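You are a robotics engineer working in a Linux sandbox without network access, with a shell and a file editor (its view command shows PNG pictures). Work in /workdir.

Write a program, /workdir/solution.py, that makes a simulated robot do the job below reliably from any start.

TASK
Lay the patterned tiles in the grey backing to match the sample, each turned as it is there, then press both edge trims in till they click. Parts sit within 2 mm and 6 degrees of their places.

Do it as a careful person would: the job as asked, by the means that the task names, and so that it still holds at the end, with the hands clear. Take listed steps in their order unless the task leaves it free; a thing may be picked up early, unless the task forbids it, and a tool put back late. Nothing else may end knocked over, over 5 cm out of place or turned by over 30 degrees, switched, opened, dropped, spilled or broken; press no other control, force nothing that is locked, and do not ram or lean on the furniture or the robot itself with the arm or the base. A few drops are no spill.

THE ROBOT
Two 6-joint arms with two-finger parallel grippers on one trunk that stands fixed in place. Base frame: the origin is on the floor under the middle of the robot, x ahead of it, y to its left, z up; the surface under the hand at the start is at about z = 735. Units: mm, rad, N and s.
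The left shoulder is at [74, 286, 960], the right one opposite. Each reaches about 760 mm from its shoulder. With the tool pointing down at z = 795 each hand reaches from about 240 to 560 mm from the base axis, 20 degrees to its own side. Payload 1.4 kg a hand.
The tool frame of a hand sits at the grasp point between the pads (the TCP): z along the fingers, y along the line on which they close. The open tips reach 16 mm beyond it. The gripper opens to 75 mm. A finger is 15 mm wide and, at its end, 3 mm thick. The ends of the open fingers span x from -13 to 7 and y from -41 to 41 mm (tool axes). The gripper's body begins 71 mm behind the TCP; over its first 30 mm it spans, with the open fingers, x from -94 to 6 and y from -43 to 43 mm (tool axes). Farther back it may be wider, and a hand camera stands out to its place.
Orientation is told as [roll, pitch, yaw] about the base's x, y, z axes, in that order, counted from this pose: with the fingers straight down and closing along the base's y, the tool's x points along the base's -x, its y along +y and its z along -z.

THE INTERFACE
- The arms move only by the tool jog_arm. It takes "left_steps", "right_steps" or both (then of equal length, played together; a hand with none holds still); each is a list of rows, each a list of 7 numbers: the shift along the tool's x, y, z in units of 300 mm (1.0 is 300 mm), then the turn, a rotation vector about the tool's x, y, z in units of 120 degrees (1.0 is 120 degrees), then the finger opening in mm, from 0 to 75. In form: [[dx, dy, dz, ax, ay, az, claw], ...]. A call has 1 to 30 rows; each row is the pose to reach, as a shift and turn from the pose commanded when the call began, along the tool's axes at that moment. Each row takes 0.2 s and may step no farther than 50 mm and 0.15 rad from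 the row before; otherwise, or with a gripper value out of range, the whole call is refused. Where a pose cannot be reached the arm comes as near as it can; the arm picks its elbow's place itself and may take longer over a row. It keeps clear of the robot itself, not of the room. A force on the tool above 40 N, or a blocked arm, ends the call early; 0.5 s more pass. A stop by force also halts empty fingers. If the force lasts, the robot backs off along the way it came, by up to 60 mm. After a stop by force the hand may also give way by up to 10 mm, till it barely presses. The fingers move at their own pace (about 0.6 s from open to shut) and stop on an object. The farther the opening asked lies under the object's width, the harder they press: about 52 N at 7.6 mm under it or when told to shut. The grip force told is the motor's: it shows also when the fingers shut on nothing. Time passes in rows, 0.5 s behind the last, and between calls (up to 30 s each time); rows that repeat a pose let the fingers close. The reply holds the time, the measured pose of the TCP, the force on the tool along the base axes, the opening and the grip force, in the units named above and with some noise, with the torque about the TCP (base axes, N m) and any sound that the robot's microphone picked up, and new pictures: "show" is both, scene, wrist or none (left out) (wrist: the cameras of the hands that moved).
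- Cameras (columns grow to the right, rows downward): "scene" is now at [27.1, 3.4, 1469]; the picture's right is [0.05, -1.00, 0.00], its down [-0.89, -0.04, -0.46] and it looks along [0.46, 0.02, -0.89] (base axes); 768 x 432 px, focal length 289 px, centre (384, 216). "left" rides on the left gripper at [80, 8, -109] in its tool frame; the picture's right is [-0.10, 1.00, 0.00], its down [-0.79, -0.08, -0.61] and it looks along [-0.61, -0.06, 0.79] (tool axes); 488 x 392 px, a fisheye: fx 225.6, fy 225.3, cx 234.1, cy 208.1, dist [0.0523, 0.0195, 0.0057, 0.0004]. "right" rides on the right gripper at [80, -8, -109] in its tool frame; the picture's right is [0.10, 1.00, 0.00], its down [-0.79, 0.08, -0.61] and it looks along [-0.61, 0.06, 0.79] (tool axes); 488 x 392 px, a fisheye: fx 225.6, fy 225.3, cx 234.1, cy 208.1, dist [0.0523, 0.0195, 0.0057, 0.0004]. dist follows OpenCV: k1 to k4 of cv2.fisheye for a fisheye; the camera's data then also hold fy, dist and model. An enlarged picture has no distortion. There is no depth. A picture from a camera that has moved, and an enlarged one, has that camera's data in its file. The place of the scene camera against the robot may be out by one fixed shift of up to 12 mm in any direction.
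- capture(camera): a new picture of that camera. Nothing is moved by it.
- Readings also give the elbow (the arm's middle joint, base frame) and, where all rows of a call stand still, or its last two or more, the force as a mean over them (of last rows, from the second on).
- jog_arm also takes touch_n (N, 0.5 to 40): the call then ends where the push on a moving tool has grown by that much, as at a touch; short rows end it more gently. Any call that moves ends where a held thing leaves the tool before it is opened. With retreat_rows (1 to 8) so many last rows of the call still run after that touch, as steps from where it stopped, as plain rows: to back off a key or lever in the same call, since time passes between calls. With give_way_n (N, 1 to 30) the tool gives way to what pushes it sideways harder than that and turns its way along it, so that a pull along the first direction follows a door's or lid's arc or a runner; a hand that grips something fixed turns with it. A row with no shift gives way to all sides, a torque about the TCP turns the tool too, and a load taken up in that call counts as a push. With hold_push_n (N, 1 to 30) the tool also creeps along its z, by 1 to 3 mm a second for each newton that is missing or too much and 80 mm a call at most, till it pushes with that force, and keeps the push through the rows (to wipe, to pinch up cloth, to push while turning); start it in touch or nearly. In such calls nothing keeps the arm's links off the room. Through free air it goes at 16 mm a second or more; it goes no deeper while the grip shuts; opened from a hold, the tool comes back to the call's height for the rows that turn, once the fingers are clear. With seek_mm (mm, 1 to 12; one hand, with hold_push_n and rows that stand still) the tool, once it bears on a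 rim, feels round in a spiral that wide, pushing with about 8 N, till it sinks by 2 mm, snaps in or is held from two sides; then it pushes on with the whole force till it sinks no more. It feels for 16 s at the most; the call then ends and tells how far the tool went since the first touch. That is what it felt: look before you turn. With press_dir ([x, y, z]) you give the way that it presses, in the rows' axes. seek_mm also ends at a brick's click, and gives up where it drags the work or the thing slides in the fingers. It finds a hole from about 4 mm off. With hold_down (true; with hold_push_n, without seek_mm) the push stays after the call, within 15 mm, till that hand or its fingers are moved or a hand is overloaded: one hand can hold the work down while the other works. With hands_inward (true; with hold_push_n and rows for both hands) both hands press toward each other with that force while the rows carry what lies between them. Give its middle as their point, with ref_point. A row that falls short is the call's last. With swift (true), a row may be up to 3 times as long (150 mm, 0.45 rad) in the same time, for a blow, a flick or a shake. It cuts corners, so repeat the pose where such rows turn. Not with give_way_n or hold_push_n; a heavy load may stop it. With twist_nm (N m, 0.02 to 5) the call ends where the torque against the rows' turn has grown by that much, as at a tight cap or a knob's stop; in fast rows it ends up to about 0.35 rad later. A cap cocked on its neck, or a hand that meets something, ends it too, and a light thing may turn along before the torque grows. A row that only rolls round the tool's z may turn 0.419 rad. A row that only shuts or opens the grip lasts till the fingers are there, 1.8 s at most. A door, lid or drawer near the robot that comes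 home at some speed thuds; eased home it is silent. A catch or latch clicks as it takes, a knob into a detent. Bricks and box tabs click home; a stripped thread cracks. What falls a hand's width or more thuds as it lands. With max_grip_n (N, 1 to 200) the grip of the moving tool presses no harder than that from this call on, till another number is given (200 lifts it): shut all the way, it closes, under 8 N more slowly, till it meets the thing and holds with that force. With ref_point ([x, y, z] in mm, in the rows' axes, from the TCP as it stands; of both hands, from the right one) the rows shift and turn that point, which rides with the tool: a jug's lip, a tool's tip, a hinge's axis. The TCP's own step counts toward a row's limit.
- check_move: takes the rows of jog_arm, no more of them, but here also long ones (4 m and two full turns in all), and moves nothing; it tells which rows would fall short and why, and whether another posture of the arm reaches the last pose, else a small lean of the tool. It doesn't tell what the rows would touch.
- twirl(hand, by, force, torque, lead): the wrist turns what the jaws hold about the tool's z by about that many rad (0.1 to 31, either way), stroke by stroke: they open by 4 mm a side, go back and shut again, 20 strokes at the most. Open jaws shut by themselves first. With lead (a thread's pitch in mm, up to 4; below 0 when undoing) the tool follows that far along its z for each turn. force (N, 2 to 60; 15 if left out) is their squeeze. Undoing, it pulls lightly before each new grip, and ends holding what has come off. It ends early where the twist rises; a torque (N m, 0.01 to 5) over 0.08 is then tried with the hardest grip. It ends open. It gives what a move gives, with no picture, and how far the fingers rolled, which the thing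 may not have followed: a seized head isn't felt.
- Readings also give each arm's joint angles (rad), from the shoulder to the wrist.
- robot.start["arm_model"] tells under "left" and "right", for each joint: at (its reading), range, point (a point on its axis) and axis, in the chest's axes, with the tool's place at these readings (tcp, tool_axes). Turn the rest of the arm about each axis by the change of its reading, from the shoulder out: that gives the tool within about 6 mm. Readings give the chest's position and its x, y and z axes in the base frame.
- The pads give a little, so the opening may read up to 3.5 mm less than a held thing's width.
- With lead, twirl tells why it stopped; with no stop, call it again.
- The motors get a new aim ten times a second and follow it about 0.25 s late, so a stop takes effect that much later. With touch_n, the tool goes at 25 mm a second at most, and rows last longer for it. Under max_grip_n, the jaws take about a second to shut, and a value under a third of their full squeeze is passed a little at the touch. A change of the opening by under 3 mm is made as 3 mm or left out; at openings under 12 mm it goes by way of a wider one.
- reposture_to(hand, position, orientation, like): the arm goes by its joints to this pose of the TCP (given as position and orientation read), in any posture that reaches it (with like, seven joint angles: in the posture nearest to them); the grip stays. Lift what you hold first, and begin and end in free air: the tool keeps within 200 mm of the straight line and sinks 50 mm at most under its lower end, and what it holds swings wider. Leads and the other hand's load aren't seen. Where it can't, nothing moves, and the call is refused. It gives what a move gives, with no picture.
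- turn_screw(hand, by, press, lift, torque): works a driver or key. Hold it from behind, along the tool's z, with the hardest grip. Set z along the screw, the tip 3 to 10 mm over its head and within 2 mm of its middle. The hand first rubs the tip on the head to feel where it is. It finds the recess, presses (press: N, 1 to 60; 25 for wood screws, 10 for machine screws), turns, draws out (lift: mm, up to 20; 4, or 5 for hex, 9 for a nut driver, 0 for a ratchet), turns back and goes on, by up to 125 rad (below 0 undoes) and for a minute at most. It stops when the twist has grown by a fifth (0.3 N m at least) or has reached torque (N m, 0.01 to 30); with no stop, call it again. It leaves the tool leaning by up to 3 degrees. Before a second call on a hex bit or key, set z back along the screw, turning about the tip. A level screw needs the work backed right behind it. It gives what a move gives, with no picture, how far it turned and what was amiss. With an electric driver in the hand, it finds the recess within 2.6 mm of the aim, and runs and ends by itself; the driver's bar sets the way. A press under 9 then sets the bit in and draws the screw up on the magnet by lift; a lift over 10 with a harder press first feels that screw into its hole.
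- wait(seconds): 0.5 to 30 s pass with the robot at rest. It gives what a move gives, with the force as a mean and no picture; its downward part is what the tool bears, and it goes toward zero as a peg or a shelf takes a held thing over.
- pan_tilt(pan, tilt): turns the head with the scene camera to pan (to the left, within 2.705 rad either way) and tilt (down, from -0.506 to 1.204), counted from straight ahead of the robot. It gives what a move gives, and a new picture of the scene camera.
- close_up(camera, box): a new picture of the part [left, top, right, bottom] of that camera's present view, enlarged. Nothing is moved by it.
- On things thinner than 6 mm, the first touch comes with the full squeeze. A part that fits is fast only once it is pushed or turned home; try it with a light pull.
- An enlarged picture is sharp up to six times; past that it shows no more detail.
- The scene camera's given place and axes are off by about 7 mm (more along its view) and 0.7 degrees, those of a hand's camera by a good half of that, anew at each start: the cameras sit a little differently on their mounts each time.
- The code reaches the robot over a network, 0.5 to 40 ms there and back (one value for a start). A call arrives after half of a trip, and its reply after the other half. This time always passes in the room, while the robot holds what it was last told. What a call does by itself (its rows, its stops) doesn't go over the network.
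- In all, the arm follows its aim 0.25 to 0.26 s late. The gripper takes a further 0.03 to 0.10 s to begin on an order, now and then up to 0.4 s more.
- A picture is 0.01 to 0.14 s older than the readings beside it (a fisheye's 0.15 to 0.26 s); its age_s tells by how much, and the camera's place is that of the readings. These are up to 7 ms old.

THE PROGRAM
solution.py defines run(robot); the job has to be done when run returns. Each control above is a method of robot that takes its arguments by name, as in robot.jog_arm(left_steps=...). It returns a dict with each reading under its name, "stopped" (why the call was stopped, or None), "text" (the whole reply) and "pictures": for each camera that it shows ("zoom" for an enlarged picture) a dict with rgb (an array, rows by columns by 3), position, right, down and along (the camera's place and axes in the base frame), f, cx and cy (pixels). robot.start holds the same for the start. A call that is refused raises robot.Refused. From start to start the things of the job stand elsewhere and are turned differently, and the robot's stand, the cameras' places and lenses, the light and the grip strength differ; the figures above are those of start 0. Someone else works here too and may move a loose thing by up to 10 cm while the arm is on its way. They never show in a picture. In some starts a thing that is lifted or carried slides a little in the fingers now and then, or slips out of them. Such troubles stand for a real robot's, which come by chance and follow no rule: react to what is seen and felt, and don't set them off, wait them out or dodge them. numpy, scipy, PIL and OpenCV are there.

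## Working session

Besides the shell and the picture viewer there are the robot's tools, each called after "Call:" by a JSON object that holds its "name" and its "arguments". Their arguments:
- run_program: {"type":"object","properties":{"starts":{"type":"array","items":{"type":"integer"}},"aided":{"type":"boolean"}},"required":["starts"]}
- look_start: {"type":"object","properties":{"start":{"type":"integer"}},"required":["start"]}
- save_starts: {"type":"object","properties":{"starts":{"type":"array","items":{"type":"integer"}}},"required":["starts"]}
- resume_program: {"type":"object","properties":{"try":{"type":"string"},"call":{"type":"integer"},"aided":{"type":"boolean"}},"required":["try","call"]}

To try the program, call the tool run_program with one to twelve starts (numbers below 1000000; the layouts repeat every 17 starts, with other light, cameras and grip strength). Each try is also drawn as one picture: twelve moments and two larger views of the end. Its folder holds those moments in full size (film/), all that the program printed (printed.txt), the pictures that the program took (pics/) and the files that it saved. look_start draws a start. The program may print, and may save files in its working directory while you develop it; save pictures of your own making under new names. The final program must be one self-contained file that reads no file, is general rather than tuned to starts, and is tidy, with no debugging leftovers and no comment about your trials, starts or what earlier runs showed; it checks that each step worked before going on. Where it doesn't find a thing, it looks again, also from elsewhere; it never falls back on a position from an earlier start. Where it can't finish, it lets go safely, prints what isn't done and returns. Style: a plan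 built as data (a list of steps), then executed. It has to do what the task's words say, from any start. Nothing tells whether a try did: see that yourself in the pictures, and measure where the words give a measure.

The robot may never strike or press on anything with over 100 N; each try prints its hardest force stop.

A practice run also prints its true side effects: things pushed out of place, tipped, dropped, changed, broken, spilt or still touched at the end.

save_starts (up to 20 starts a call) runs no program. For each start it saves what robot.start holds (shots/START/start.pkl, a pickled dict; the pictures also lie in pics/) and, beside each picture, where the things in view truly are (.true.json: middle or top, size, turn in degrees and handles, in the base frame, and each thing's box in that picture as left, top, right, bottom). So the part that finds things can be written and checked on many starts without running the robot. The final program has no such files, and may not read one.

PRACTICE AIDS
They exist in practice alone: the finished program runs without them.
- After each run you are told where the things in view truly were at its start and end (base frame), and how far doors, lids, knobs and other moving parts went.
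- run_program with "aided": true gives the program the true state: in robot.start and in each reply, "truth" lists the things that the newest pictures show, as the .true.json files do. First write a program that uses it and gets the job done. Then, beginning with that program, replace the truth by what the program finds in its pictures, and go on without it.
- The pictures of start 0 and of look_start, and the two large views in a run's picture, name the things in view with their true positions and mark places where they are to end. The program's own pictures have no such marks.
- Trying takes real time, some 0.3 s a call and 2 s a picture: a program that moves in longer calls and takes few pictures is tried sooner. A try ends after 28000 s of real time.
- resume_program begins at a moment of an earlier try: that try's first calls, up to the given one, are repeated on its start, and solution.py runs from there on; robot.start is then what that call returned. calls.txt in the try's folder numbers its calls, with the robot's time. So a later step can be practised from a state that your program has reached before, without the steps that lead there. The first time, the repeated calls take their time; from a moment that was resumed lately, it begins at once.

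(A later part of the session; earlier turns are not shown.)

Call:
{"name": "run_program", "arguments": {"starts": [17,18,19,20,21,22,23,24,25,26,27,28], "aided": true}}

```text
start 17: the program ran to its end; ended at 734 s after 579 calls; force stops 0; side effects: none; picture: runs/014_start17/film.png
truly, at the start (base frame, mm): yellow patterned tile middle [435.0, -200.0, 759.0], turned 87.0 degrees; blue patterned tile middle [345.0, 250.0, 759.0], turned -93.0 degrees; green patterned tile middle [390.0, 340.0, 759.0], turned 177.0 degrees; blue patterned tile middle [390.0, -290.0, 759.0], turned -177.0 degrees; yellow patterned tile middle [435.0, 250.0, 759.0], turned -90.0 degrees; blue patterned tile middle [345.0, -200.0, 759.0], turned 3.0 degrees; yellow patterned tile middle [480.0, -290.0, 759.0], turned -93.0 degrees; green patterned tile middle [525.0, -200.0, 759.0], turned -180.0 degrees; yellow patterned tile middle [525.0, 250.0, 759.0], turned 93.0 degrees; blue patterned tile middle [480.0, 340.0, 759.0], turned 90.0 degrees; aluminium edge trim middle [270.0, 0.0, 757.0], turned -74.0 degrees; aluminium edge trim middle [591.0, -30.0, 757.0], turned -92.0 degrees; grey tile backing middle [415.0, 25.0, 758.0], turned -90.0 degrees; tiling kit board middle [515.0, 25.0, 745.0], turned -90.0 degrees
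truly, at the end (base frame, mm): yellow patterned tile middle [388.0, -29.0, 769.0], turned 90.0 degrees; blue patterned tile middle [443.0, 79.0, 769.0], turned -90.0 degrees; green patterned tile middle [443.0, 24.0, 769.0], turned -90.0 degrees; blue patterned tile middle [443.0, -29.0, 769.0], turned 0.0 degrees; yellow patterned tile middle [443.0, 133.0, 769.0], turned 0.0 degrees; blue patterned tile middle [389.0, -83.0, 769.0], turned -180.0 degrees; yellow patterned tile middle [442.0, -83.0, 769.0], turned -90.0 degrees; green patterned tile middle [388.0, 25.0, 769.0], turned 90.0 degrees; yellow patterned tile middle [389.0, 79.0, 769.0], turned 180.0 degrees; blue patterned tile middle [388.0, 132.0, 769.0], turned 90.0 degrees; aluminium edge trim middle [352.0, 25.0, 769.0], turned -90.0 degrees; aluminium edge trim middle [480.0, 25.0, 769.0], turned -90.0 degrees; orange work t-shirt middle [410.0, -604.0, 776.0], its own corners (two of the hem, then the upper outer ends) [[274.0, -560.0, 737.0], [410.0, -586.0, 736.0], [324.0, -681.0, 738.0], [340.0, -525.0, 736.0]], the middle of its top edge [549.0, -613.0, 744.0], 13% lying open
445 551 stand the far trim in its slot: the right arm stopped: stopped in row 7 (right hand): the held thing left the tool; the commanded pose is now the measured one
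488 603 stand the far trim in its slot: the trim did not go into its slot
551 686 press the far trim home: the fingers slid off the trim
579 734 The tiles are laid and both trims have clicked home.

start 18: the program ran to its end; ended at 577 s after 429 calls; force stops 0; side effects: none; picture: runs/014_start18/film.png
truly, at the start (base frame, mm): yellow patterned tile middle [385.0, -150.0, 759.0], turned 87.0 degrees; blue patterned tile middle [295.0, 300.0, 759.0], turned -93.0 degrees; green patterned tile middle [340.0, 390.0, 759.0], turned 177.0 degrees; blue patterned tile middle [340.0, -240.0, 759.0], turned -177.0 degrees; yellow patterned tile middle [385.0, 300.0, 759.0], turned -90.0 degrees; blue patterned tile middle [295.0, -150.0, 759.0], turned 3.0 degrees; yellow patterned tile middle [430.0, -240.0, 759.0], turned -93.0 degrees; green patterned tile middle [475.0, -150.0, 759.0], turned 180.0 degrees; yellow patterned tile middle [475.0, 300.0, 759.0], turned 93.0 degrees; blue patterned tile middle [430.0, 390.0, 759.0], turned 90.0 degrees; aluminium edge trim middle [223.0, -37.0, 757.0], turned -94.0 degrees; aluminium edge trim middle [554.0, -101.0, 757.0], turned 79.0 degrees; grey tile backing middle [365.0, 75.0, 758.0], turned -90.0 degrees; tiling kit board middle [465.0, 75.0, 745.0], turned -90.0 degrees; finished border sample middle [660.0, 75.0, 830.0], turned -90.0 degrees; orange work t-shirt middle [360.0, -554.0, 776.0], its own corners (two of the hem, then the upper outer ends) [[224.0, -510.0, 737.0], [360.0, -536.0, 736.0], [274.0, -631.0, 738.0], [290.0, -475.0, 736.0]], the middle of its top edge [499.0, -563.0, 744.0], 13% lying open
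truly, at the end (base frame, mm): yellow patterned tile middle [338.0, 21.0, 769.0], turned 90.0 degrees; blue patterned tile middle [338.0, 183.0, 769.0], turned 90.0 degrees; green patterned tile middle [392.0, 75.0, 769.0], turned -90.0 degrees; blue patterned tile middle [392.0, 21.0, 769.0], turned 0.0 degrees; yellow patterned tile middle [337.0, 129.0, 769.0], turned -180.0 degrees; blue patterned tile middle [338.0, -33.0, 769.0], turned -180.0 degrees; yellow patterned tile middle [392.0, -33.0, 769.0], turned -90.0 degrees; green patterned tile middle [338.0, 75.0, 769.0], turned 90.0 degrees; yellow patterned tile middle [391.0, 183.0, 769.0], turned 0.0 degrees; blue patterned tile middle [392.0, 128.0, 769.0], turned -90.0 degrees; aluminium edge trim middle [223.0, -37.0, 757.0], turned -94.0 degrees; aluminium edge trim middle [554.0, -101.0, 757.0], turned 79.0 degrees; orange work t-shirt middle [360.0, -554.0, 776.0], its own corners (two of the hem, then the upper outer ends) [[224.0, -510.0, 737.0], [360.0, -536.0, 736.0], [274.0, -631.0, 738.0], [290.0, -475.0, 736.0]], the middle of its top edge [499.0, -563.0, 744.0], 13% lying open
267 348 lay the tile in row 1, column 4: the tile is not to be seen between the fingers
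374 478 stand the near trim in its slot: the left arm stopped: out of reach
382 495 stand the near trim in its slot: the right arm stopped: out of reach
388 501 stand the near trim in its slot: the right arm stopped: out of reach
396 519 stand the near trim in its slot: the left arm stopped: out of reach
402 525 stand the near trim in its slot: the left arm stopped: out of reach
410 542 stand the near trim in its slot: the right arm stopped: out of reach
416 549 stand the near trim in its slot: the right arm stopped: out of reach
424 566 stand the near trim in its slot: the left arm stopped: out of reach
429 577 Not done: stand the near trim in its slot; press the near trim home; stand the far trim in its slot; press the far trim home; check the finished panel

start 19: the program ran to its end; ended at 958 s after 772 calls; force stops 0; side effects: none; picture: runs/014_start19/film.png
truly, at the start (base frame, mm): yellow patterned tile middle [435.0, -100.0, 759.0], turned 87.0 degrees; blue patterned tile middle [345.0, 350.0, 759.0], turned -93.0 degrees; green patterned tile middle [390.0, 440.0, 759.0], turned 177.0 degrees; blue patterned tile middle [390.0, -190.0, 759.0], turned -177.0 degrees; yellow patterned tile middle [435.0, 350.0, 759.0], turned -90.0 degrees; blue patterned tile middle [345.0, -100.0, 759.0], turned 3.0 degrees; yellow patterned tile middle [480.0, -190.0, 759.0], turned -93.0 degrees; green patterned tile middle [525.0, -100.0, 759.0], turned -180.0 degrees; yellow patterned tile middle [525.0, 350.0, 759.0], turned 93.0 degrees; blue patterned tile middle [480.0, 440.0, 759.0], turned 90.0 degrees; aluminium edge trim middle [252.0, -24.0, 757.0], turned -91.0 degrees; aluminium edge trim middle [548.0, 76.0, 757.0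], turned -94.0 degrees; grey tile backing middle [415.0, 125.0, 758.0], turned -90.0 degrees; tiling kit board middle [515.0, 125.0, 745.0], turned -90.0 degrees; finished border sample middle [710.0, 125.0, 830.0], turned -90.0 degrees
truly, at the end (base frame, mm): yellow patterned tile middle [389.0, 71.0, 769.0], turned 90.0 degrees; blue patterned tile middle [442.0, 179.0, 769.0], turned -90.0 degrees; green patterned tile middle [442.0, 125.0, 769.0], turned -90.0 degrees; blue patterned tile middle [388.0, 17.0, 769.0], turned -180.0 degrees; yellow patterned tile middle [388.0, 179.0, 769.0], turned 179.0 degrees; blue patterned tile middle [388.0, 233.0, 769.0], turned 90.0 degrees; yellow patterned tile middle [443.0, 17.0, 769.0], turned -90.0 degrees; green patterned tile middle [388.0, 125.0, 769.0], turned 90.0 degrees; yellow patterned tile middle [443.0, 233.0, 769.0], turned 0.0 degrees; blue patterned tile middle [442.0, 71.0, 769.0], turned 0.0 degrees; aluminium edge trim middle [351.0, 125.0, 769.0], turned -90.0 degrees; aluminium edge trim middle [289.0, -4.0, 757.0], turned -90.0 degrees; orange work t-shirt middle [410.0, -504.0, 776.0], its own corners (two of the hem, then the upper outer ends) [[274.0, -460.0, 737.0], [410.0, -486.0, 736.0], [324.0, -581.0, 738.0], [340.0, -425.0, 736.0]], the middle of its top edge [549.0, -513.0, 744.0], 13% lying open; grey tile backing middle [415.0, 125.0, 758.0], turned -90.0 degrees
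393 501 stand the near trim in its slot: the trim is not where it was
405 526 stand the near trim in its slot: the trim is not where it was
481 636 stand the far trim in its slot: the left arm stopped: stopped in row 8 (left hand): the held thing left the tool; the commanded pose is now the measured one
527 692 stand the far trim in its slot: the trim did not go into its slot
560 727 stand the far trim in its slot: the trim did not go into its slot
599 766 stand the far trim in its slot: the trim did not go into its slot
633 801 stand the far trim in its slot: the trim did not go into its slot
666 836 stand the far trim in its slot: the trim did not go into its slot
702 873 stand the far trim in its slot: the trim did not go into its slot
740 911 stand the far trim in its slot: the trim did not go into its slot
749 924 take the hands away: something holds the left hand back
758 936 take the hands away: something holds the left hand back
772 958 Not done: stand the far trim in its slot; press the far trim home; check the finished panel

start 20: the program ran to its end; ended at 700 s after 573 calls; force stops 0; side effects: none; picture: runs/014_start20/film.png
truly, at the start (base frame, mm): yellow patterned tile middle [485.0, -100.0, 759.0], turned 87.0 degrees; blue patterned tile middle [395.0, 350.0, 759.0], turned -93.0 degrees; green patterned tile middle [440.0, 440.0, 759.0], turned 177.0 degrees; blue patterned tile middle [440.0, -190.0, 759.0], turned -177.0 degrees; yellow patterned tile middle [485.0, 350.0, 759.0], turned -90.0 degrees; blue patterned tile middle [395.0, -100.0, 759.0], turned 3.0 degrees; yellow patterned tile middle [530.0, -190.0, 759.0], turned -93.0 degrees; green patterned tile middle [575.0, -100.0, 759.0], turned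 -180.0 degrees; yellow patterned tile middle [575.0, 350.0, 759.0], turned 93.0 degrees; blue patterned tile middle [530.0, 440.0, 759.0], turned 90.0 degrees; aluminium edge trim middle [595.0, 125.0, 757.0], turned -90.0 degrees; aluminium edge trim middle [659.0, 100.0, 757.0], turned -89.0 degrees; grey tile backing middle [465.0, 125.0, 758.0], turned -90.0 degrees; tiling kit board middle [565.0, 125.0, 745.0], turned -90.0 degrees; orange work t-shirt middle [460.0, -504.0, 776.0], its own corners (two of the hem, then the upper outer ends) [[324.0, -460.0, 737.0], [460.0, -486.0, 736.0], [374.0, -581.0, 738.0], [390.0, -425.0, 736.0]], the middle of its top edge [599.0, -513.0, 744.0], 13% lying open
truly, at the end (base frame, mm): yellow patterned tile middle [439.0, 71.0, 769.0], turned 90.0 degrees; blue patterned tile middle [439.0, 233.0, 769.0], turned 90.0 degrees; green patterned tile middle [438.0, 125.0, 769.0], turned 90.0 degrees; blue patterned tile middle [439.0, 17.0, 769.0], turned -180.0 degrees; yellow patterned tile middle [493.0, 233.0, 769.0], turned 0.0 degrees; blue patterned tile middle [492.0, 71.0, 769.0], turned 0.0 degrees; yellow patterned tile middle [493.0, 16.0, 769.0], turned -90.0 degrees; green patterned tile middle [493.0, 125.0, 769.0], turned -90.0 degrees; yellow patterned tile middle [439.0, 179.0, 769.0], turned 180.0 degrees; blue patterned tile middle [492.0, 179.0, 769.0], turned -90.0 degrees; aluminium edge trim middle [402.0, 125.0, 769.0], turned -90.0 degrees; aluminium edge trim middle [530.0, 125.0, 769.0], turned -90.0 degrees; orange work t-shirt middle [460.0, -504.0, 776.0], its own corners (two of the hem, then the upper outer ends) [[324.0, -460.0, 737.0], [460.0, -486.0, 736.0], [374.0, -581.0, 738.0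], [390.0, -425.0, 736.0]], the middle of its top edge [599.0, -513.0, 744.0], 13% lying open; grey tile backing middle [466.0, 125.0, 758.0], turned -90.0 degrees
510 610 stand the far trim in its slot: the trim did not go into its slot
573 700 The tiles are laid and both trims have clicked home.

start 21: the program ran to its end; ended at 587 s after 508 calls; force stops 0; side effects: none; picture: runs/014_start21/film.png
truly, at the start (base frame, mm): yellow patterned tile middle [435.0, -200.0, 759.0], turned 87.0 degrees; blue patterned tile middle [345.0, 250.0, 759.0], turned -93.0 degrees; green patterned tile middle [390.0, 340.0, 759.0], turned 177.0 degrees; blue patterned tile middle [390.0, -290.0, 759.0], turned -177.0 degrees; yellow patterned tile middle [435.0, 250.0, 759.0], turned -90.0 degrees; blue patterned tile middle [345.0, -200.0, 759.0], turned 3.0 degrees; yellow patterned tile middle [480.0, -290.0, 759.0], turned -93.0 degrees; green patterned tile middle [525.0, -200.0, 759.0], turned -180.0 degrees; yellow patterned tile middle [525.0, 250.0, 759.0], turned 93.0 degrees; blue patterned tile middle [480.0, 340.0, 759.0], turned 90.0 degrees; aluminium edge trim middle [545.0, 25.0, 757.0], turned -90.0 degrees; aluminium edge trim middle [608.0, -144.0, 757.0], turned -92.0 degrees; grey tile backing middle [415.0, 25.0, 758.0], turned -90.0 degrees; tiling kit board middle [515.0, 25.0, 745.0], turned -90.0 degrees
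truly, at the end (base frame, mm): yellow patterned tile middle [442.0, -83.0, 769.0], turned -90.0 degrees; blue patterned tile middle [345.0, 250.0, 759.0], turned -93.0 degrees; green patterned tile middle [442.0, 25.0, 769.0], turned -90.0 degrees; blue patterned tile middle [442.0, -29.0, 769.0], turned 1.0 degrees; yellow patterned tile middle [286.0, 165.0, 751.0], turned 180.0 degrees; blue patterned tile middle [388.0, -83.0, 769.0], turned -180.0 degrees; yellow patterned tile middle [388.0, -29.0, 769.0], turned 90.0 degrees; green patterned tile middle [388.0, 24.0, 769.0], turned 90.0 degrees; yellow patterned tile middle [525.0, 250.0, 759.0], turned 93.0 degrees; blue patterned tile middle [480.0, 340.0, 759.0], turned 90.0 degrees; aluminium edge trim middle [545.0, 25.0, 757.0], turned -90.0 degrees; aluminium edge trim middle [608.0, -144.0, 757.0], turned -92.0 degrees; orange work t-shirt middle [410.0, -604.0, 776.0], its own corners (two of the hem, then the upper outer ends) [[274.0, -560.0, 737.0], [410.0, -586.0, 736.0], [324.0, -681.0, 738.0], [340.0, -525.0, 736.0]], the middle of its top edge [549.0, -613.0, 744.0], 13% lying open
271 364 lay the tile in row 1, column 4: the tile is not to be seen between the fingers
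293 381 lay the tile in row 1, column 4: the tile is not to be seen between the fingers
332 409 lay the tile in row 1, column 4: the tile does not come to rest over its cell
419 488 lay the tile in row 1, column 4: the yellow tile does not go into its cell
453 528 lay the tile in row 1, column 4: something holds the left hand back
464 538 lay the tile in row 1, column 4: something holds the left hand back
485 557 lay the tile in row 1, column 4: something holds the left hand back
500 571 lay the tile in row 1, column 4: something holds the left hand back
508 587 Not done: lay the tile in row 1, column 4; lay the tile in row 2, column 4; lay the tile in row 1, column 5; lay the tile in row 2, column 5; check the tiles; stand the near trim in its slot; press the near trim home; stand the far trim in its slot; press the far trim home; check the finished panel

start 22: the program ran to its end; ended at 667 s after 524 calls; force stops 0; side effects: none; picture: runs/014_start22/film.png
truly, at the start (base frame, mm): yellow patterned tile middle [485.0, -200.0, 759.0], turned 87.0 degrees; blue patterned tile middle [395.0, 250.0, 759.0], turned -93.0 degrees; green patterned tile middle [440.0, 340.0, 759.0], turned 177.0 degrees; blue patterned tile middle [440.0, -290.0, 759.0], turned -177.0 degrees; yellow patterned tile middle [485.0, 250.0, 759.0], turned -90.0 degrees; blue patterned tile middle [395.0, -200.0, 759.0], turned 3.0 degrees; yellow patterned tile middle [530.0, -290.0, 759.0], turned -93.0 degrees; green patterned tile middle [575.0, -200.0, 759.0], turned -180.0 degrees; yellow patterned tile middle [575.0, 250.0, 759.0], turned 93.0 degrees; blue patterned tile middle [530.0, 340.0, 759.0], turned 90.0 degrees; aluminium edge trim middle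 [595.0, 25.0, 757.0], turned -90.0 degrees; aluminium edge trim middle [640.0, 25.0, 757.0], turned -90.0 degrees; grey tile backing middle [465.0, 25.0, 758.0], turned -90.0 degrees; tiling kit board middle [565.0, 25.0, 745.0], turned -90.0 degrees
truly, at the end (base frame, mm): yellow patterned tile middle [492.0, -83.0, 769.0], turned -90.0 degrees; blue patterned tile middle [395.0, 250.0, 759.0], turned -93.0 degrees; green patterned tile middle [439.0, 25.0, 769.0], turned 90.0 degrees; blue patterned tile middle [492.0, -29.0, 769.0], turned 0.0 degrees; yellow patterned tile middle [485.0, 250.0, 759.0], turned -90.0 degrees; blue patterned tile middle [438.0, -83.0, 769.0], turned -180.0 degrees; yellow patterned tile middle [438.0, -29.0, 769.0], turned 90.0 degrees; green patterned tile middle [492.0, 28.0, 771.0], turned -89.0 degrees; yellow patterned tile middle [575.0, 250.0, 759.0], turned 93.0 degrees; blue patterned tile middle [530.0, 340.0, 759.0], turned 90.0 degrees; aluminium edge trim middle [595.0, 25.0, 757.0], turned -90.0 degrees; aluminium edge trim middle [640.0, 25.0, 757.0], turned -90.0 degrees; orange work t-shirt middle [460.0, -604.0, 776.0], its own corners (two of the hem, then the upper outer ends) [[324.0, -560.0, 737.0], [460.0, -586.0, 736.0], [374.0, -681.0, 738.0], [390.0, -525.0, 736.0]], the middle of its top edge [599.0, -613.0, 744.0], 13% lying open
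164 219 lay the tile in row 2, column 1: the yellow tile does not go into its cell
412 502 lay the tile in row 2, column 3: the green tile does not go into its cell
438 543 lay the tile in row 2, column 3: something holds the left hand back
452 559 lay the tile in row 2, column 3: something holds the left hand back
466 575 lay the tile in row 2, column 3: something holds the left hand back
477 592 lay the tile in row 2, column 3: something holds the left hand back
490 610 lay the tile in row 2, column 3: something holds the left hand back
502 624 lay the tile in row 2, column 3: something holds the left hand back
518 653 lay the tile in row 2, column 3: something holds the right hand back
524 667 Not done: lay the tile in row 2, column 3; lay the tile in row 1, column 4; lay the tile in row 2, column 4; lay the tile in row 1, column 5; lay the tile in row 2, column 5; check the tiles; stand the near trim in its slot; press the near trim home; stand the far trim in its slot; press the far trim home; check the finished panel

start 23: the program ran to its end; ended at 435 s after 353 calls; force stops 0; side effects: none; picture: runs/014_start23/film.png
truly, at the start (base frame, mm): yellow patterned tile middle [485.0, -100.0, 759.0], turned 87.0 degrees; blue patterned tile middle [395.0, 350.0, 759.0], turned -93.0 degrees; green patterned tile middle [440.0, 440.0, 759.0], turned 177.0 degrees; blue patterned tile middle [440.0, -190.0, 759.0], turned -177.0 degrees; yellow patterned tile middle [485.0, 350.0, 759.0], turned -90.0 degrees; blue patterned tile middle [395.0, -100.0, 759.0], turned 3.0 degrees; yellow patterned tile middle [530.0, -190.0, 759.0], turned -93.0 degrees; green patterned tile middle [575.0, -100.0, 759.0], turned -180.0 degrees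; yellow patterned tile middle [575.0, 350.0, 759.0], turned 93.0 degrees; blue patterned tile middle [530.0, 440.0, 759.0], turned 90.0 degrees; aluminium edge trim middle [595.0, 125.0, 757.0], turned -90.0 degrees; aluminium edge trim middle [640.0, 125.0, 757.0], turned -90.0 degrees; grey tile backing middle [465.0, 125.0, 758.0], turned -90.0 degrees; tiling kit board middle [565.0, 125.0, 745.0], turned -90.0 degrees
truly, at the end (base frame, mm): yellow patterned tile middle [438.0, 71.0, 769.0], turned 90.0 degrees; blue patterned tile middle [395.0, 350.0, 759.0], turned -93.0 degrees; green patterned tile middle [440.0, 440.0, 759.0], turned 177.0 degrees; blue patterned tile middle [438.0, 17.0, 769.0], turned -180.0 degrees; yellow patterned tile middle [485.0, 350.0, 759.0], turned -90.0 degrees; blue patterned tile middle [492.0, 71.0, 769.0], turned 0.0 degrees; yellow patterned tile middle [492.0, 17.0, 769.0], turned -90.0 degrees; green patterned tile middle [337.0, -15.0, 751.0], turned 90.0 degrees; yellow patterned tile middle [575.0, 350.0, 759.0], turned 93.0 degrees; blue patterned tile middle [530.0, 440.0, 759.0], turned 90.0 degrees; aluminium edge trim middle [595.0, 125.0, 757.0], turned -90.0 degrees; aluminium edge trim middle [640.0, 125.0, 757.0], turned -90.0 degrees; orange work t-shirt middle [460.0, -504.0, 776.0], its own corners (two of the hem, then the upper outer ends) [[324.0, -460.0, 737.0], [460.0, -486.0, 736.0], [374.0, -581.0, 738.0], [390.0, -425.0, 736.0]], the middle of its top edge [599.0, -513.0, 744.0], 13% lying open; grey tile backing middle [465.0, 125.0, 758.0], turned -90.0 degrees
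186 231 lay the tile in row 1, column 2: the yellow tile does not go into its cell
317 389 lay the tile in row 1, column 3: the tile is not to be seen between the fingers
321 393 lay the tile in row 1, column 3: the tile is not to be seen between the fingers
325 397 lay the tile in row 1, column 3: the tile is not to be seen between the fingers
329 401 lay the tile in row 1, column 3: the tile is not to be seen between the fingers
333 405 lay the tile in row 1, column 3: the tile is not to be seen between the fingers
337 409 lay the tile in row 1, column 3: the tile is not to be seen between the fingers
341 413 lay the tile in row 1, column 3: the tile is not to be seen between the fingers
345 417 lay the tile in row 1, column 3: the tile is not to be seen between the fingers
353 435 Not done: lay the tile in row 1, column 3; lay the tile in row 2, column 3; lay the tile in row 1, column 4; lay the tile in row 2, column 4; lay the tile in row 1, column 5; lay the tile in row 2, column 5; check the tiles; stand the near trim in its slot; press the near trim home; stand the far trim in its slot; press the far trim home; check the finished panel

start 24: the program ran to its end; ended at 845 s after 715 calls; force stops 0; side effects: none; picture: runs/014_start24/film.png
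truly, at the start (base frame, mm): yellow patterned tile middle [435.0, -250.0, 759.0], turned 87.0 degrees; blue patterned tile middle [345.0, 200.0, 759.0], turned -93.0 degrees; green patterned tile middle [390.0, 290.0, 759.0], turned 177.0 degrees; blue patterned tile middle [390.0, -340.0, 759.0], turned -177.0 degrees; yellow patterned tile middle [435.0, 200.0, 759.0], turned -90.0 degrees; blue patterned tile middle [345.0, -250.0, 759.0], turned 3.0 degrees; yellow patterned tile middle [480.0, -340.0, 759.0], turned -93.0 degrees; green patterned tile middle [525.0, -250.0, 759.0], turned -180.0 degrees; yellow patterned tile middle [525.0, 200.0, 759.0], turned 93.0 degrees; blue patterned tile middle [480.0, 290.0, 759.0], turned 90.0 degrees; aluminium edge trim middle [545.0, -25.0, 757.0], turned -90.0 degrees; aluminium edge trim middle [590.0, -25.0, 757.0], turned -90.0 degrees; grey tile backing middle [415.0, -25.0, 758.0], turned -90.0 degrees; tiling kit board middle [515.0, -25.0, 745.0], turned -90.0 degrees
truly, at the end (base frame, mm): yellow patterned tile middle [388.0, -79.0, 769.0], turned 90.0 degrees; blue patterned tile middle [388.0, 83.0, 769.0], turned 90.0 degrees; green patterned tile middle [389.0, -25.0, 769.0], turned 91.0 degrees; blue patterned tile middle [442.0, -78.0, 769.0], turned 1.0 degrees; yellow patterned tile middle [388.0, 30.0, 769.0], turned -180.0 degrees; blue patterned tile middle [388.0, -133.0, 769.0], turned -180.0 degrees; yellow patterned tile middle [442.0, -133.0, 769.0], turned -90.0 degrees; green patterned tile middle [442.0, -24.0, 769.0], turned -90.0 degrees; yellow patterned tile middle [443.0, 84.0, 769.0], turned 0.0 degrees; blue patterned tile middle [442.0, 29.0, 769.0], turned -90.0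 degrees; aluminium edge trim middle [351.0, -25.0, 769.0], turned -90.0 degrees; aluminium edge trim middle [479.0, -25.0, 769.0], turned -90.0 degrees; orange work t-shirt middle [410.0, -654.0, 776.0], its own corners (two of the hem, then the upper outer ends) [[274.0, -610.0, 737.0], [410.0, -636.0, 736.0], [324.0, -731.0, 738.0], [340.0, -575.0, 736.0]], the middle of its top edge [549.0, -663.0, 744.0], 13% lying open
131 184 lay the tile in row 2, column 1: the tile does not come to rest over its cell
174 213 lay the tile in row 2, column 1: the tile does not come to rest over its cell
263 293 lay the tile in row 2, column 1: the yellow tile does not go into its cell
715 845 The tiles are laid and both trims have clicked home.

start 25: the program ran to its end; ended at 719 s after 593 calls; force stops 0; side effects: none; picture: runs/014_start25/film.png
truly, at the start (base frame, mm): yellow patterned tile middle [385.0, -200.0, 759.0], turned 87.0 degrees; blue patterned tile middle [295.0, 250.0, 759.0], turned -93.0 degrees; green patterned tile middle [340.0, 340.0, 759.0], turned 177.0 degrees; blue patterned tile middle [340.0, -290.0, 759.0], turned -177.0 degrees; yellow patterned tile middle [385.0, 250.0, 759.0], turned -90.0 degrees; blue patterned tile middle [295.0, -200.0, 759.0], turned 3.0 degrees; yellow patterned tile middle [430.0, -290.0, 759.0], turned -93.0 degrees; green patterned tile middle [475.0, -200.0, 759.0], turned -180.0 degrees; yellow patterned tile middle [475.0, 250.0, 759.0], turned 93.0 degrees; blue patterned tile middle [430.0, 340.0, 759.0], turned 90.0 degrees; aluminium edge trim middle [495.0, 25.0, 757.0], turned -90.0 degrees; aluminium edge trim middle [540.0, 25.0, 757.0], turned -90.0 degrees; grey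 tile backing middle [365.0, 25.0, 758.0], turned -90.0 degrees; tiling kit board middle [465.0, 25.0, 745.0], turned -90.0 degrees; finished border sample middle [660.0, 25.0, 830.0], turned -90.0 degrees
truly, at the end (base frame, mm): yellow patterned tile middle [393.0, -84.0, 769.0], turned -90.0 degrees; blue patterned tile middle [392.0, 78.0, 769.0], turned -90.0 degrees; green patterned tile middle [392.0, 24.0, 769.0], turned -90.0 degrees; blue patterned tile middle [392.0, -29.0, 769.0], turned 0.0 degrees; yellow patterned tile middle [392.0, 132.0, 769.0], turned 0.0 degrees; blue patterned tile middle [338.0, -83.0, 769.0], turned -180.0 degrees; yellow patterned tile middle [338.0, -29.0, 769.0], turned 90.0 degrees; green patterned tile middle [339.0, 25.0, 769.0], turned 90.0 degrees; yellow patterned tile middle [338.0, 78.0, 769.0], turned 180.0 degrees; blue patterned tile middle [338.0, 132.0, 769.0], turned 90.0 degrees; aluminium edge trim middle [301.0, 24.0, 769.0], turned -90.0 degrees; aluminium edge trim middle [429.0, 24.0, 769.0], turned -90.0 degrees; orange work t-shirt middle [360.0, -604.0, 776.0], its own corners (two of the hem, then the upper outer ends) [[224.0, -560.0, 737.0], [360.0, -586.0, 736.0], [274.0, -681.0, 738.0], [290.0, -525.0, 736.0]], the middle of its top edge [499.0, -613.0, 744.0], 13% lying open
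123 171 lay the tile in row 1, column 1: the blue tile does not go into its cell
593 719 The tiles are laid and both trims have clicked home.

start 26: the program ran to its end; ended at 583 s after 457 calls; force stops 0; side effects: none; picture: runs/014_start26/film.png
truly, at the start (base frame, mm): yellow patterned tile middle [385.0, -100.0, 759.0], turned 87.0 degrees; blue patterned tile middle [295.0, 350.0, 759.0], turned -93.0 degrees; green patterned tile middle [340.0, 440.0, 759.0], turned 177.0 degrees; blue patterned tile middle [340.0, -190.0, 759.0], turned -177.0 degrees; yellow patterned tile middle [385.0, 350.0, 759.0], turned -90.0 degrees; blue patterned tile middle [295.0, -100.0, 759.0], turned 3.0 degrees; yellow patterned tile middle [430.0, -190.0, 759.0], turned -93.0 degrees; green patterned tile middle [475.0, -100.0, 759.0], turned -180.0 degrees; yellow patterned tile middle [475.0, 350.0, 759.0], turned 93.0 degrees; blue patterned tile middle [430.0, 440.0, 759.0], turned 90.0 degrees; aluminium edge trim middle [495.0, 125.0, 757.0], turned -90.0 degrees; aluminium edge trim middle [540.0, 125.0, 757.0], turned -90.0 degrees; grey tile backing middle [365.0, 125.0, 758.0], turned -90.0 degrees; tiling kit board middle [465.0, 125.0, 745.0], turned -90.0 degrees; finished border sample middle [660.0, 125.0, 830.0], turned -90.0 degrees
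truly, at the end (base frame, mm): yellow patterned tile middle [338.0, 70.0, 769.0], turned 90.0 degrees; blue patterned tile middle [392.0, 178.0, 769.0], turned -90.0 degrees; green patterned tile middle [392.0, 125.0, 769.0], turned -90.0 degrees; blue patterned tile middle [338.0, 16.0, 769.0], turned -180.0 degrees; yellow patterned tile middle [339.0, 179.0, 769.0], turned 180.0 degrees; blue patterned tile middle [338.0, 232.0, 769.0], turned 90.0 degrees; yellow patterned tile middle [392.0, 17.0, 769.0], turned -90.0 degrees; green patterned tile middle [338.0, 125.0, 769.0], turned 90.0 degrees; yellow patterned tile middle [392.0, 232.0, 769.0], turned 0.0 degrees; blue patterned tile middle [392.0, 70.0, 769.0], turned 0.0 degrees; aluminium edge trim middle [301.0, 125.0, 769.0], turned -90.0 degrees; aluminium edge trim middle [429.0, 125.0, 769.0], turned -90.0 degrees; orange work t-shirt middle [360.0, -504.0, 776.0], its own corners (two of the hem, then the upper outer ends) [[224.0, -460.0, 737.0], [360.0, -486.0, 736.0], [274.0, -581.0, 738.0], [290.0, -425.0, 736.0]], the middle of its top edge [499.0, -513.0, 744.0], 13% lying open; grey tile backing middle [365.0, 125.0, 758.0], turned -90.0 degrees
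457 583 The tiles are laid and both trims have clicked home.

start 27: the program ran to its end; ended at 602 s after 482 calls; force stops 0; side effects: none; picture: runs/014_start27/film.png
truly, at the start (base frame, mm): yellow patterned tile middle [335.0, -100.0, 759.0], turned 87.0 degrees; blue patterned tile middle [245.0, 350.0, 759.0], turned -93.0 degrees; green patterned tile middle [290.0, 440.0, 759.0], turned 177.0 degrees; blue patterned tile middle [290.0, -190.0, 759.0], turned -177.0 degrees; yellow patterned tile middle [335.0, 350.0, 759.0], turned -90.0 degrees; blue patterned tile middle [245.0, -100.0, 759.0], turned 3.0 degrees; yellow patterned tile middle [380.0, -190.0, 759.0], turned -93.0 degrees; green patterned tile middle [425.0, -100.0, 759.0], turned -180.0 degrees; yellow patterned tile middle [425.0, 350.0, 759.0], turned 93.0 degrees; blue patterned tile middle [380.0, 440.0, 759.0], turned 90.0 degrees; aluminium edge trim middle [445.0, 125.0, 757.0], turned -90.0 degrees; aluminium edge trim middle [490.0, 125.0, 757.0], turned -90.0 degrees; grey tile backing middle [315.0, 125.0, 758.0], turned -90.0 degrees; tiling kit board middle [415.0, 125.0, 745.0], turned -90.0 degrees; finished border sample middle [610.0, 125.0, 830.0], turned -90.0 degrees
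truly, at the end (base frame, mm): yellow patterned tile middle [288.0, 71.0, 769.0], turned 90.0 degrees; blue patterned tile middle [342.0, 70.0, 769.0], turned 0.0 degrees; green patterned tile middle [342.0, 125.0, 769.0], turned -90.0 degrees; blue patterned tile middle [288.0, 17.0, 769.0], turned 180.0 degrees; yellow patterned tile middle [342.0, 233.0, 769.0], turned 0.0 degrees; blue patterned tile middle [342.0, 179.0, 769.0], turned -90.0 degrees; yellow patterned tile middle [342.0, 16.0, 769.0], turned -90.0 degrees; green patterned tile middle [288.0, 125.0, 769.0], turned 90.0 degrees; yellow patterned tile middle [289.0, 179.0, 769.0], turned -180.0 degrees; blue patterned tile middle [288.0, 233.0, 769.0], turned 90.0 degrees; aluminium edge trim middle [379.0, 125.0, 769.0], turned -90.0 degrees; aluminium edge trim middle [251.0, 125.0, 769.0], turned -90.0 degrees; orange work t-shirt middle [310.0, -504.0, 776.0], its own corners (two of the hem, then the upper outer ends) [[174.0, -460.0, 737.0], [310.0, -486.0, 736.0], [224.0, -581.0, 738.0], [240.0, -425.0, 736.0]], the middle of its top edge [449.0, -513.0, 744.0], 13% lying open; grey tile backing middle [315.0, 125.0, 758.0], turned -90.0 degrees; tiling kit board middle [415.0, 125.0, 745.0], turned -90.0 degrees
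270 352 lay the tile in row 2, column 4: the left arm stopped: out of reach
482 602 The tiles are laid and both trims have clicked home.

start 28: the program ran to its end; ended at 646 s after 501 calls; force stops 0; side effects: none; picture: runs/014_start28/film.png
truly, at the start (base frame, mm): yellow patterned tile middle [385.0, -200.0, 759.0], turned 87.0 degrees; blue patterned tile middle [295.0, 250.0, 759.0], turned -93.0 degrees; green patterned tile middle [340.0, 340.0, 759.0], turned 177.0 degrees; blue patterned tile middle [340.0, -290.0, 759.0], turned -177.0 degrees; yellow patterned tile middle [385.0, 250.0, 759.0], turned -90.0 degrees; blue patterned tile middle [295.0, -200.0, 759.0], turned 3.0 degrees; yellow patterned tile middle [430.0, -290.0, 759.0], turned -93.0 degrees; green patterned tile middle [475.0, -200.0, 759.0], turned -180.0 degrees; yellow patterned tile middle [475.0, 250.0, 759.0], turned 93.0 degrees; blue patterned tile middle [430.0, 340.0, 759.0], turned 90.0 degrees; aluminium edge trim middle [495.0, 25.0, 757.0], turned -90.0 degrees; aluminium edge trim middle [540.0, 25.0, 757.0], turned -90.0 degrees; grey tile backing middle [365.0, 25.0, 758.0], turned -90.0 degrees; tiling kit board middle [465.0, 25.0, 745.0], turned -90.0 degrees; finished border sample middle [660.0, 25.0, 830.0], turned -90.0 degrees; orange work t-shirt middle [360.0, -604.0, 776.0], its own corners (two of the hem, then the upper outer ends) [[224.0, -560.0, 737.0], [360.0, -586.0, 736.0], [274.0, -681.0, 738.0], [290.0, -525.0, 736.0]], the middle of its top edge [499.0, -613.0, 744.0], 13% lying open
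truly, at the end (base frame, mm): yellow patterned tile middle [339.0, 79.0, 769.0], turned 180.0 degrees; blue patterned tile middle [338.0, 133.0, 769.0], turned 90.0 degrees; green patterned tile middle [392.0, 24.0, 769.0], turned -90.0 degrees; blue patterned tile middle [338.0, -83.0, 769.0], turned -180.0 degrees; yellow patterned tile middle [338.0, -30.0, 769.0], turned 90.0 degrees; blue patterned tile middle [392.0, -30.0, 769.0], turned 0.0 degrees; yellow patterned tile middle [392.0, -84.0, 769.0], turned -90.0 degrees; green patterned tile middle [338.0, 24.0, 769.0], turned 90.0 degrees; yellow patterned tile middle [392.0, 133.0, 769.0], turned 0.0 degrees; blue patterned tile middle [393.0, 79.0, 769.0], turned -90.0 degrees; aluminium edge trim middle [301.0, 25.0, 769.0], turned -90.0 degrees; aluminium edge trim middle [429.0, 25.0, 769.0], turned -90.0 degrees; orange work t-shirt middle [360.0, -604.0, 776.0], its own corners (two of the hem, then the upper outer ends) [[224.0, -560.0, 737.0], [360.0, -586.0, 736.0], [274.0, -681.0, 738.0], [290.0, -525.0, 736.0]], the middle of its top edge [499.0, -613.0, 744.0], 13% lying open
440 566 stand the far trim in its slot: the trim did not go into its slot
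501 646 The tiles are laid and both trims have clicked home.
```

```bash
cd /workdir; ls; ls runs | tail -30; wc -l src/*; cat dev/trace.py; cat dev/lg.sh
```

```text
__pycache__
dev
pics
runs
shots
solution.py
src
start0
005_start1
005_start11
005_start8
006_start1
006_start11
007_start1
007_start11
008_start11
009_start11
010_start11
011_start11
011_start9
012_start13
012_start5
012_start9
013_start0
013_start5
013_start9
014_start17
014_start18
014_start19
014_start20
014_start21
014_start22
014_start23
014_start24
014_start25
014_start26
014_start27
014_start28
  100 src/a_geometry.py
  151 src/b_shapes.py
  166 src/c_vision.py
   67 src/d_chain.py
  204 src/e_arm.py
  152 src/f_find.py
  216 src/g_scene.py
  507 src/h_job.py
   48 src/i_plan.py
 1611 total


import pickle, copy, builtins, traceback, time as _time
np.set_printoptions(precision=1, suppress=True, linewidth=200)
U = np.repeat([1, DEG], 3)
def _things(rep):
    t = rep.get('truth') or []
    return [x for x in (t.get('things', []) if isinstance(t, dict) else t) if 'shirt' not in x['name']]
class _S: seen = []; n = 0; t = 0.0; lines = []; looks = []; states = {}; job = None; fmax = 0; jogs = []
def log(*a): _S.lines.append('%4d %5.0f ' % (_S.n, _S.t) + ' '.join(str(x) for x in a))
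def print(*a): log('!!', *a); builtins.print('%d %.0f' % (_S.n, _S.t), *a)
class _Robot:
    def __init__(s, r): _S.seen = [(t['name'], np.array(t['centre'])) for t in _things(r.start)]; s.r = r; s.start = r.start; s.Refused = r.Refused
    def __getattr__(s, k):
        def f(**kw):
            rep = getattr(s.r, k)(**kw); _S.n += 1; _S.t = rep.get('time_s', _S.t)
            if k == 'jog_arm':
                side = 'left' if 'left_steps' in kw else 'right'
                extra = [l for l in rep['text'].split('\n') if l and not l.startswith(('left_', 'right_', 'time', 'chest', 'head', 'truth', 'left joints', 'right joints'))]
                F = np.array(rep[side + '_contact_force'])
                _S.jogs.append((_S.n, side, len(kw[side + '_steps']), rep[side + '_position'], F, rep[side + '_finger_gap']))
                if extra or norm(F) > 7: log('   jog', side, 'F', F, 'gap', rep[side + '_finger_gap'], extra)
            for t in _things(rep):
                c = np.array(t['centre']); key = t['name']
                if not any(n == key and norm(c - o) < 2.5 for n, o in _S.seen):
                    _S.seen.append((key, c)); l = _S.job and _S.job.load
                    if not (l and l.part.kind in key and c[2] > 771): log('      TRUTH', key, c, t.get('yaw'), t.get('tilt'))
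            return rep
        return f
def _wrap(cls, name, after=None, before=None):
    old = getattr(cls, name)
    def new(self, *a, **k):
        if before: before(self, *a, **k)
        r = old(self, *a, **k)
        if after: after(self, r, *a, **k)
        return r
    setattr(cls, name, new)
def _u(T): return untwist(T) / U
def _look(a, p, zoom=None):
    j = _S.job; l = j.load
    _S.looks.append((_S.n, a.side, a.tool, a.mount, a.gap, copy.deepcopy(j.scene), l and (l.part.kind, l.in_hand)))
_wrap(Arm, 'look', _look)
_wrap(Arm, 'find_fingers', lambda a, r: log('fingers', a.side, r, a.mount[:3, 3]))
_fb = fit_backing
def fit_backing(*a, **k): _S.fb = _fb(*a, **k); return _S.fb
_ft = fit_tile
def fit_tile(*a, **k): _S.ft = _ft(*a, **k); return _S.ft
_fr = fit_trim
def fit_trim(*a, **k): _S.fr = _fr(*a, **k); return _S.fr
_rf = read_face
def read_face(*a, **k): _S.rf = _rf(*a, **k); return _S.rf
_so = stands_out
def stands_out(*a, **k): _S.so = _so(*a, **k); return _S.so
_cm = corner_misses
def corner_misses(f, g):
    r = _cm(f, g); log('      miss', _u(inv(g) @ f), 'xy %.2f' % np.abs(r[:, :2]).max()); return r
_wrap(Job, 'glimpse_backing', lambda j, r, a, p, g: log('    kit %.2f n%d' % (_S.fb.support, _S.fb.count), _u(inv(g) @ a.eye @ _S.fb.frame), 'NO' * (r is None)))
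_rt = refit_tile
def refit_tile(p, k, f, s): _S.ft = _rt(p, k, f, s); _S.refits.append((_S.n, k, f, s, _S.ft.frame, _S.ft.support)); return _S.ft
_S.refits = []
_wrap(Job, 'see_tile', lambda j, r, a, k, g, s: log('    tile %.2f %s%d %.2f' % (_S.ft.support, str(_S.rf[0])[0], _S.rf[1], _S.rf[2]), _u(inv(g) @ a.eye @ _S.ft.frame), 'NO' * (r is None), 'F', a.force))
_wrap(Job, 'scan', lambda j, r, a: log('  scan', a.side, a.tool[:3, 3].round(), 'missing', dict(j.scene.missing()), 'loose', len(j.scene.loose)))
_wrap(Job, 'find_parts', lambda j, r: log('parts', [(p.kind[0], p.frame[:3, 3].round().astype(int).tolist(), round(heading(p.frame) / DEG)) for p in j.scene.loose]))
_wrap(Job, 'read_sample', lambda j, r, s: log('sample', ' '.join(k[0] + str(q) for k, q in j.scene.wanted), _u(j.scene.sample)))
_wrap(Job, 'take_tile', None, lambda j, m: log(' take', m.tile.kind, m.tile.frame[:3, 3].round(), m.grip.side, 'pitch %.0f' % ((np.pi - tilt(m.grip.frame)) / DEG), 'cell', m.cell, m.spot is not None and m.spot[:2, 3]))
_wrap(Job, 'take_trim', None, lambda j, m: log(' take trim', m.trim.frame[:3, 3].round(), m.grip.side, 'flip', m.flip, 'pitch %.0f' % ((np.pi - tilt(m.square)) / DEG), 'roll %.0f' % (norm(rotvec((m.grip.frame @ inv(m.square))[:3, :3])) / DEG)))
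_wrap(Job, 'close_on', lambda j, r, a, *k: log('  held gap', a.gap, 'F', a.force), lambda j, a, p, *k: log('  close', *(('trimfit %.2f n%d' % (_S.fr.support, _S.fr.count), _u(a.eye @ _S.fr.frame)) if p.kind == 'trim' else ())))
_wrap(Job, 'see_held_trim', lambda j, r: log('  held trim %.2f' % _S.fr.support, _u(j.load.move.square @ j.load.arm.mount @ _S.fr.frame)))
_wrap(Job, 'tongue', lambda j, r, g: log('      tongue', r[0], 'held %.1f' % r[1, 2], 'far', r[2, [0, 2]], 'F', j.load.arm.force, 'L', j.load.arm.lead))
_wrap(Job, 'level_trim', lambda j, r, s: log('  levelled', _u(j.load.move.square @ j.load.in_hand)))
_wrap(Job, 'push', lambda j, r, a, *k: log('  pushed; clicks', a.clicks))
_wrap(Job, 'nudge', lambda j, r, *a: log('  NUDGED'))
_wrap(Job, 'let_go', lambda j, r, *a: log('  let go'))
_wrap(Job, 'recover', None, lambda j: log(' recover'))
_init = Job.__init__
def _i(j, r): _init(j, r); _S.job = j
Job.__init__ = _i
_perform = perform
def _state(job):
    robots = [a.robot for a in job.arms.values()]
    for a in job.arms.values(): a.robot = None
    lens = [a.lens for a in job.arms.values()]
    for a in job.arms.values(): a.lens = None
    try:
        d = dict(arms={k: {n: v for n, v in vars(a).items() if n not in ('chain', 'robot', 'lens')} for k, a in job.arms.items()}, out=list(job.out),
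                 scene={**vars(job.scene), 'loose': [(p.kind, p.frame) for p in job.scene.loose]})
        return pickle.dumps(d)
    finally:
        for a, r, l in zip(job.arms.values(), robots, lens): a.robot, a.lens = r, l
def perform(job, step, refused):
    log('STEP', step.title); _S.states[step.title] = (_S.n, _state(job)); return _perform(job, step, refused)
_run = run
def run(robot):
    try: _run(_Robot(robot))
    except Exception: print(traceback.format_exc())
    finally:
        open('log.txt', 'w').write('\n'.join(_S.lines) + '\n')
        looks = [(*l[:5], {**vars(l[5]), 'loose': [(p.kind, p.frame) for p in l[5].loose]}, l[6]) for l in _S.looks]
        pickle.dump((looks, _S.states, _S.jogs, _S.refits), open('trace.pkl', 'wb'))
#!/bin/bash
# lg.sh run from to
grep -v 'jog.*\[".* joints allow[^"]*"\]$' /workdir/runs/$1/log.txt | awk -v a=${2:-0} -v b=${3:-99999} '$1>=a && $1<=b' | sed -e 's/  */ /g' -e 's/\[ /[/g' -e 's/ \]/]/g' | cut -c1-${4:-170}
```

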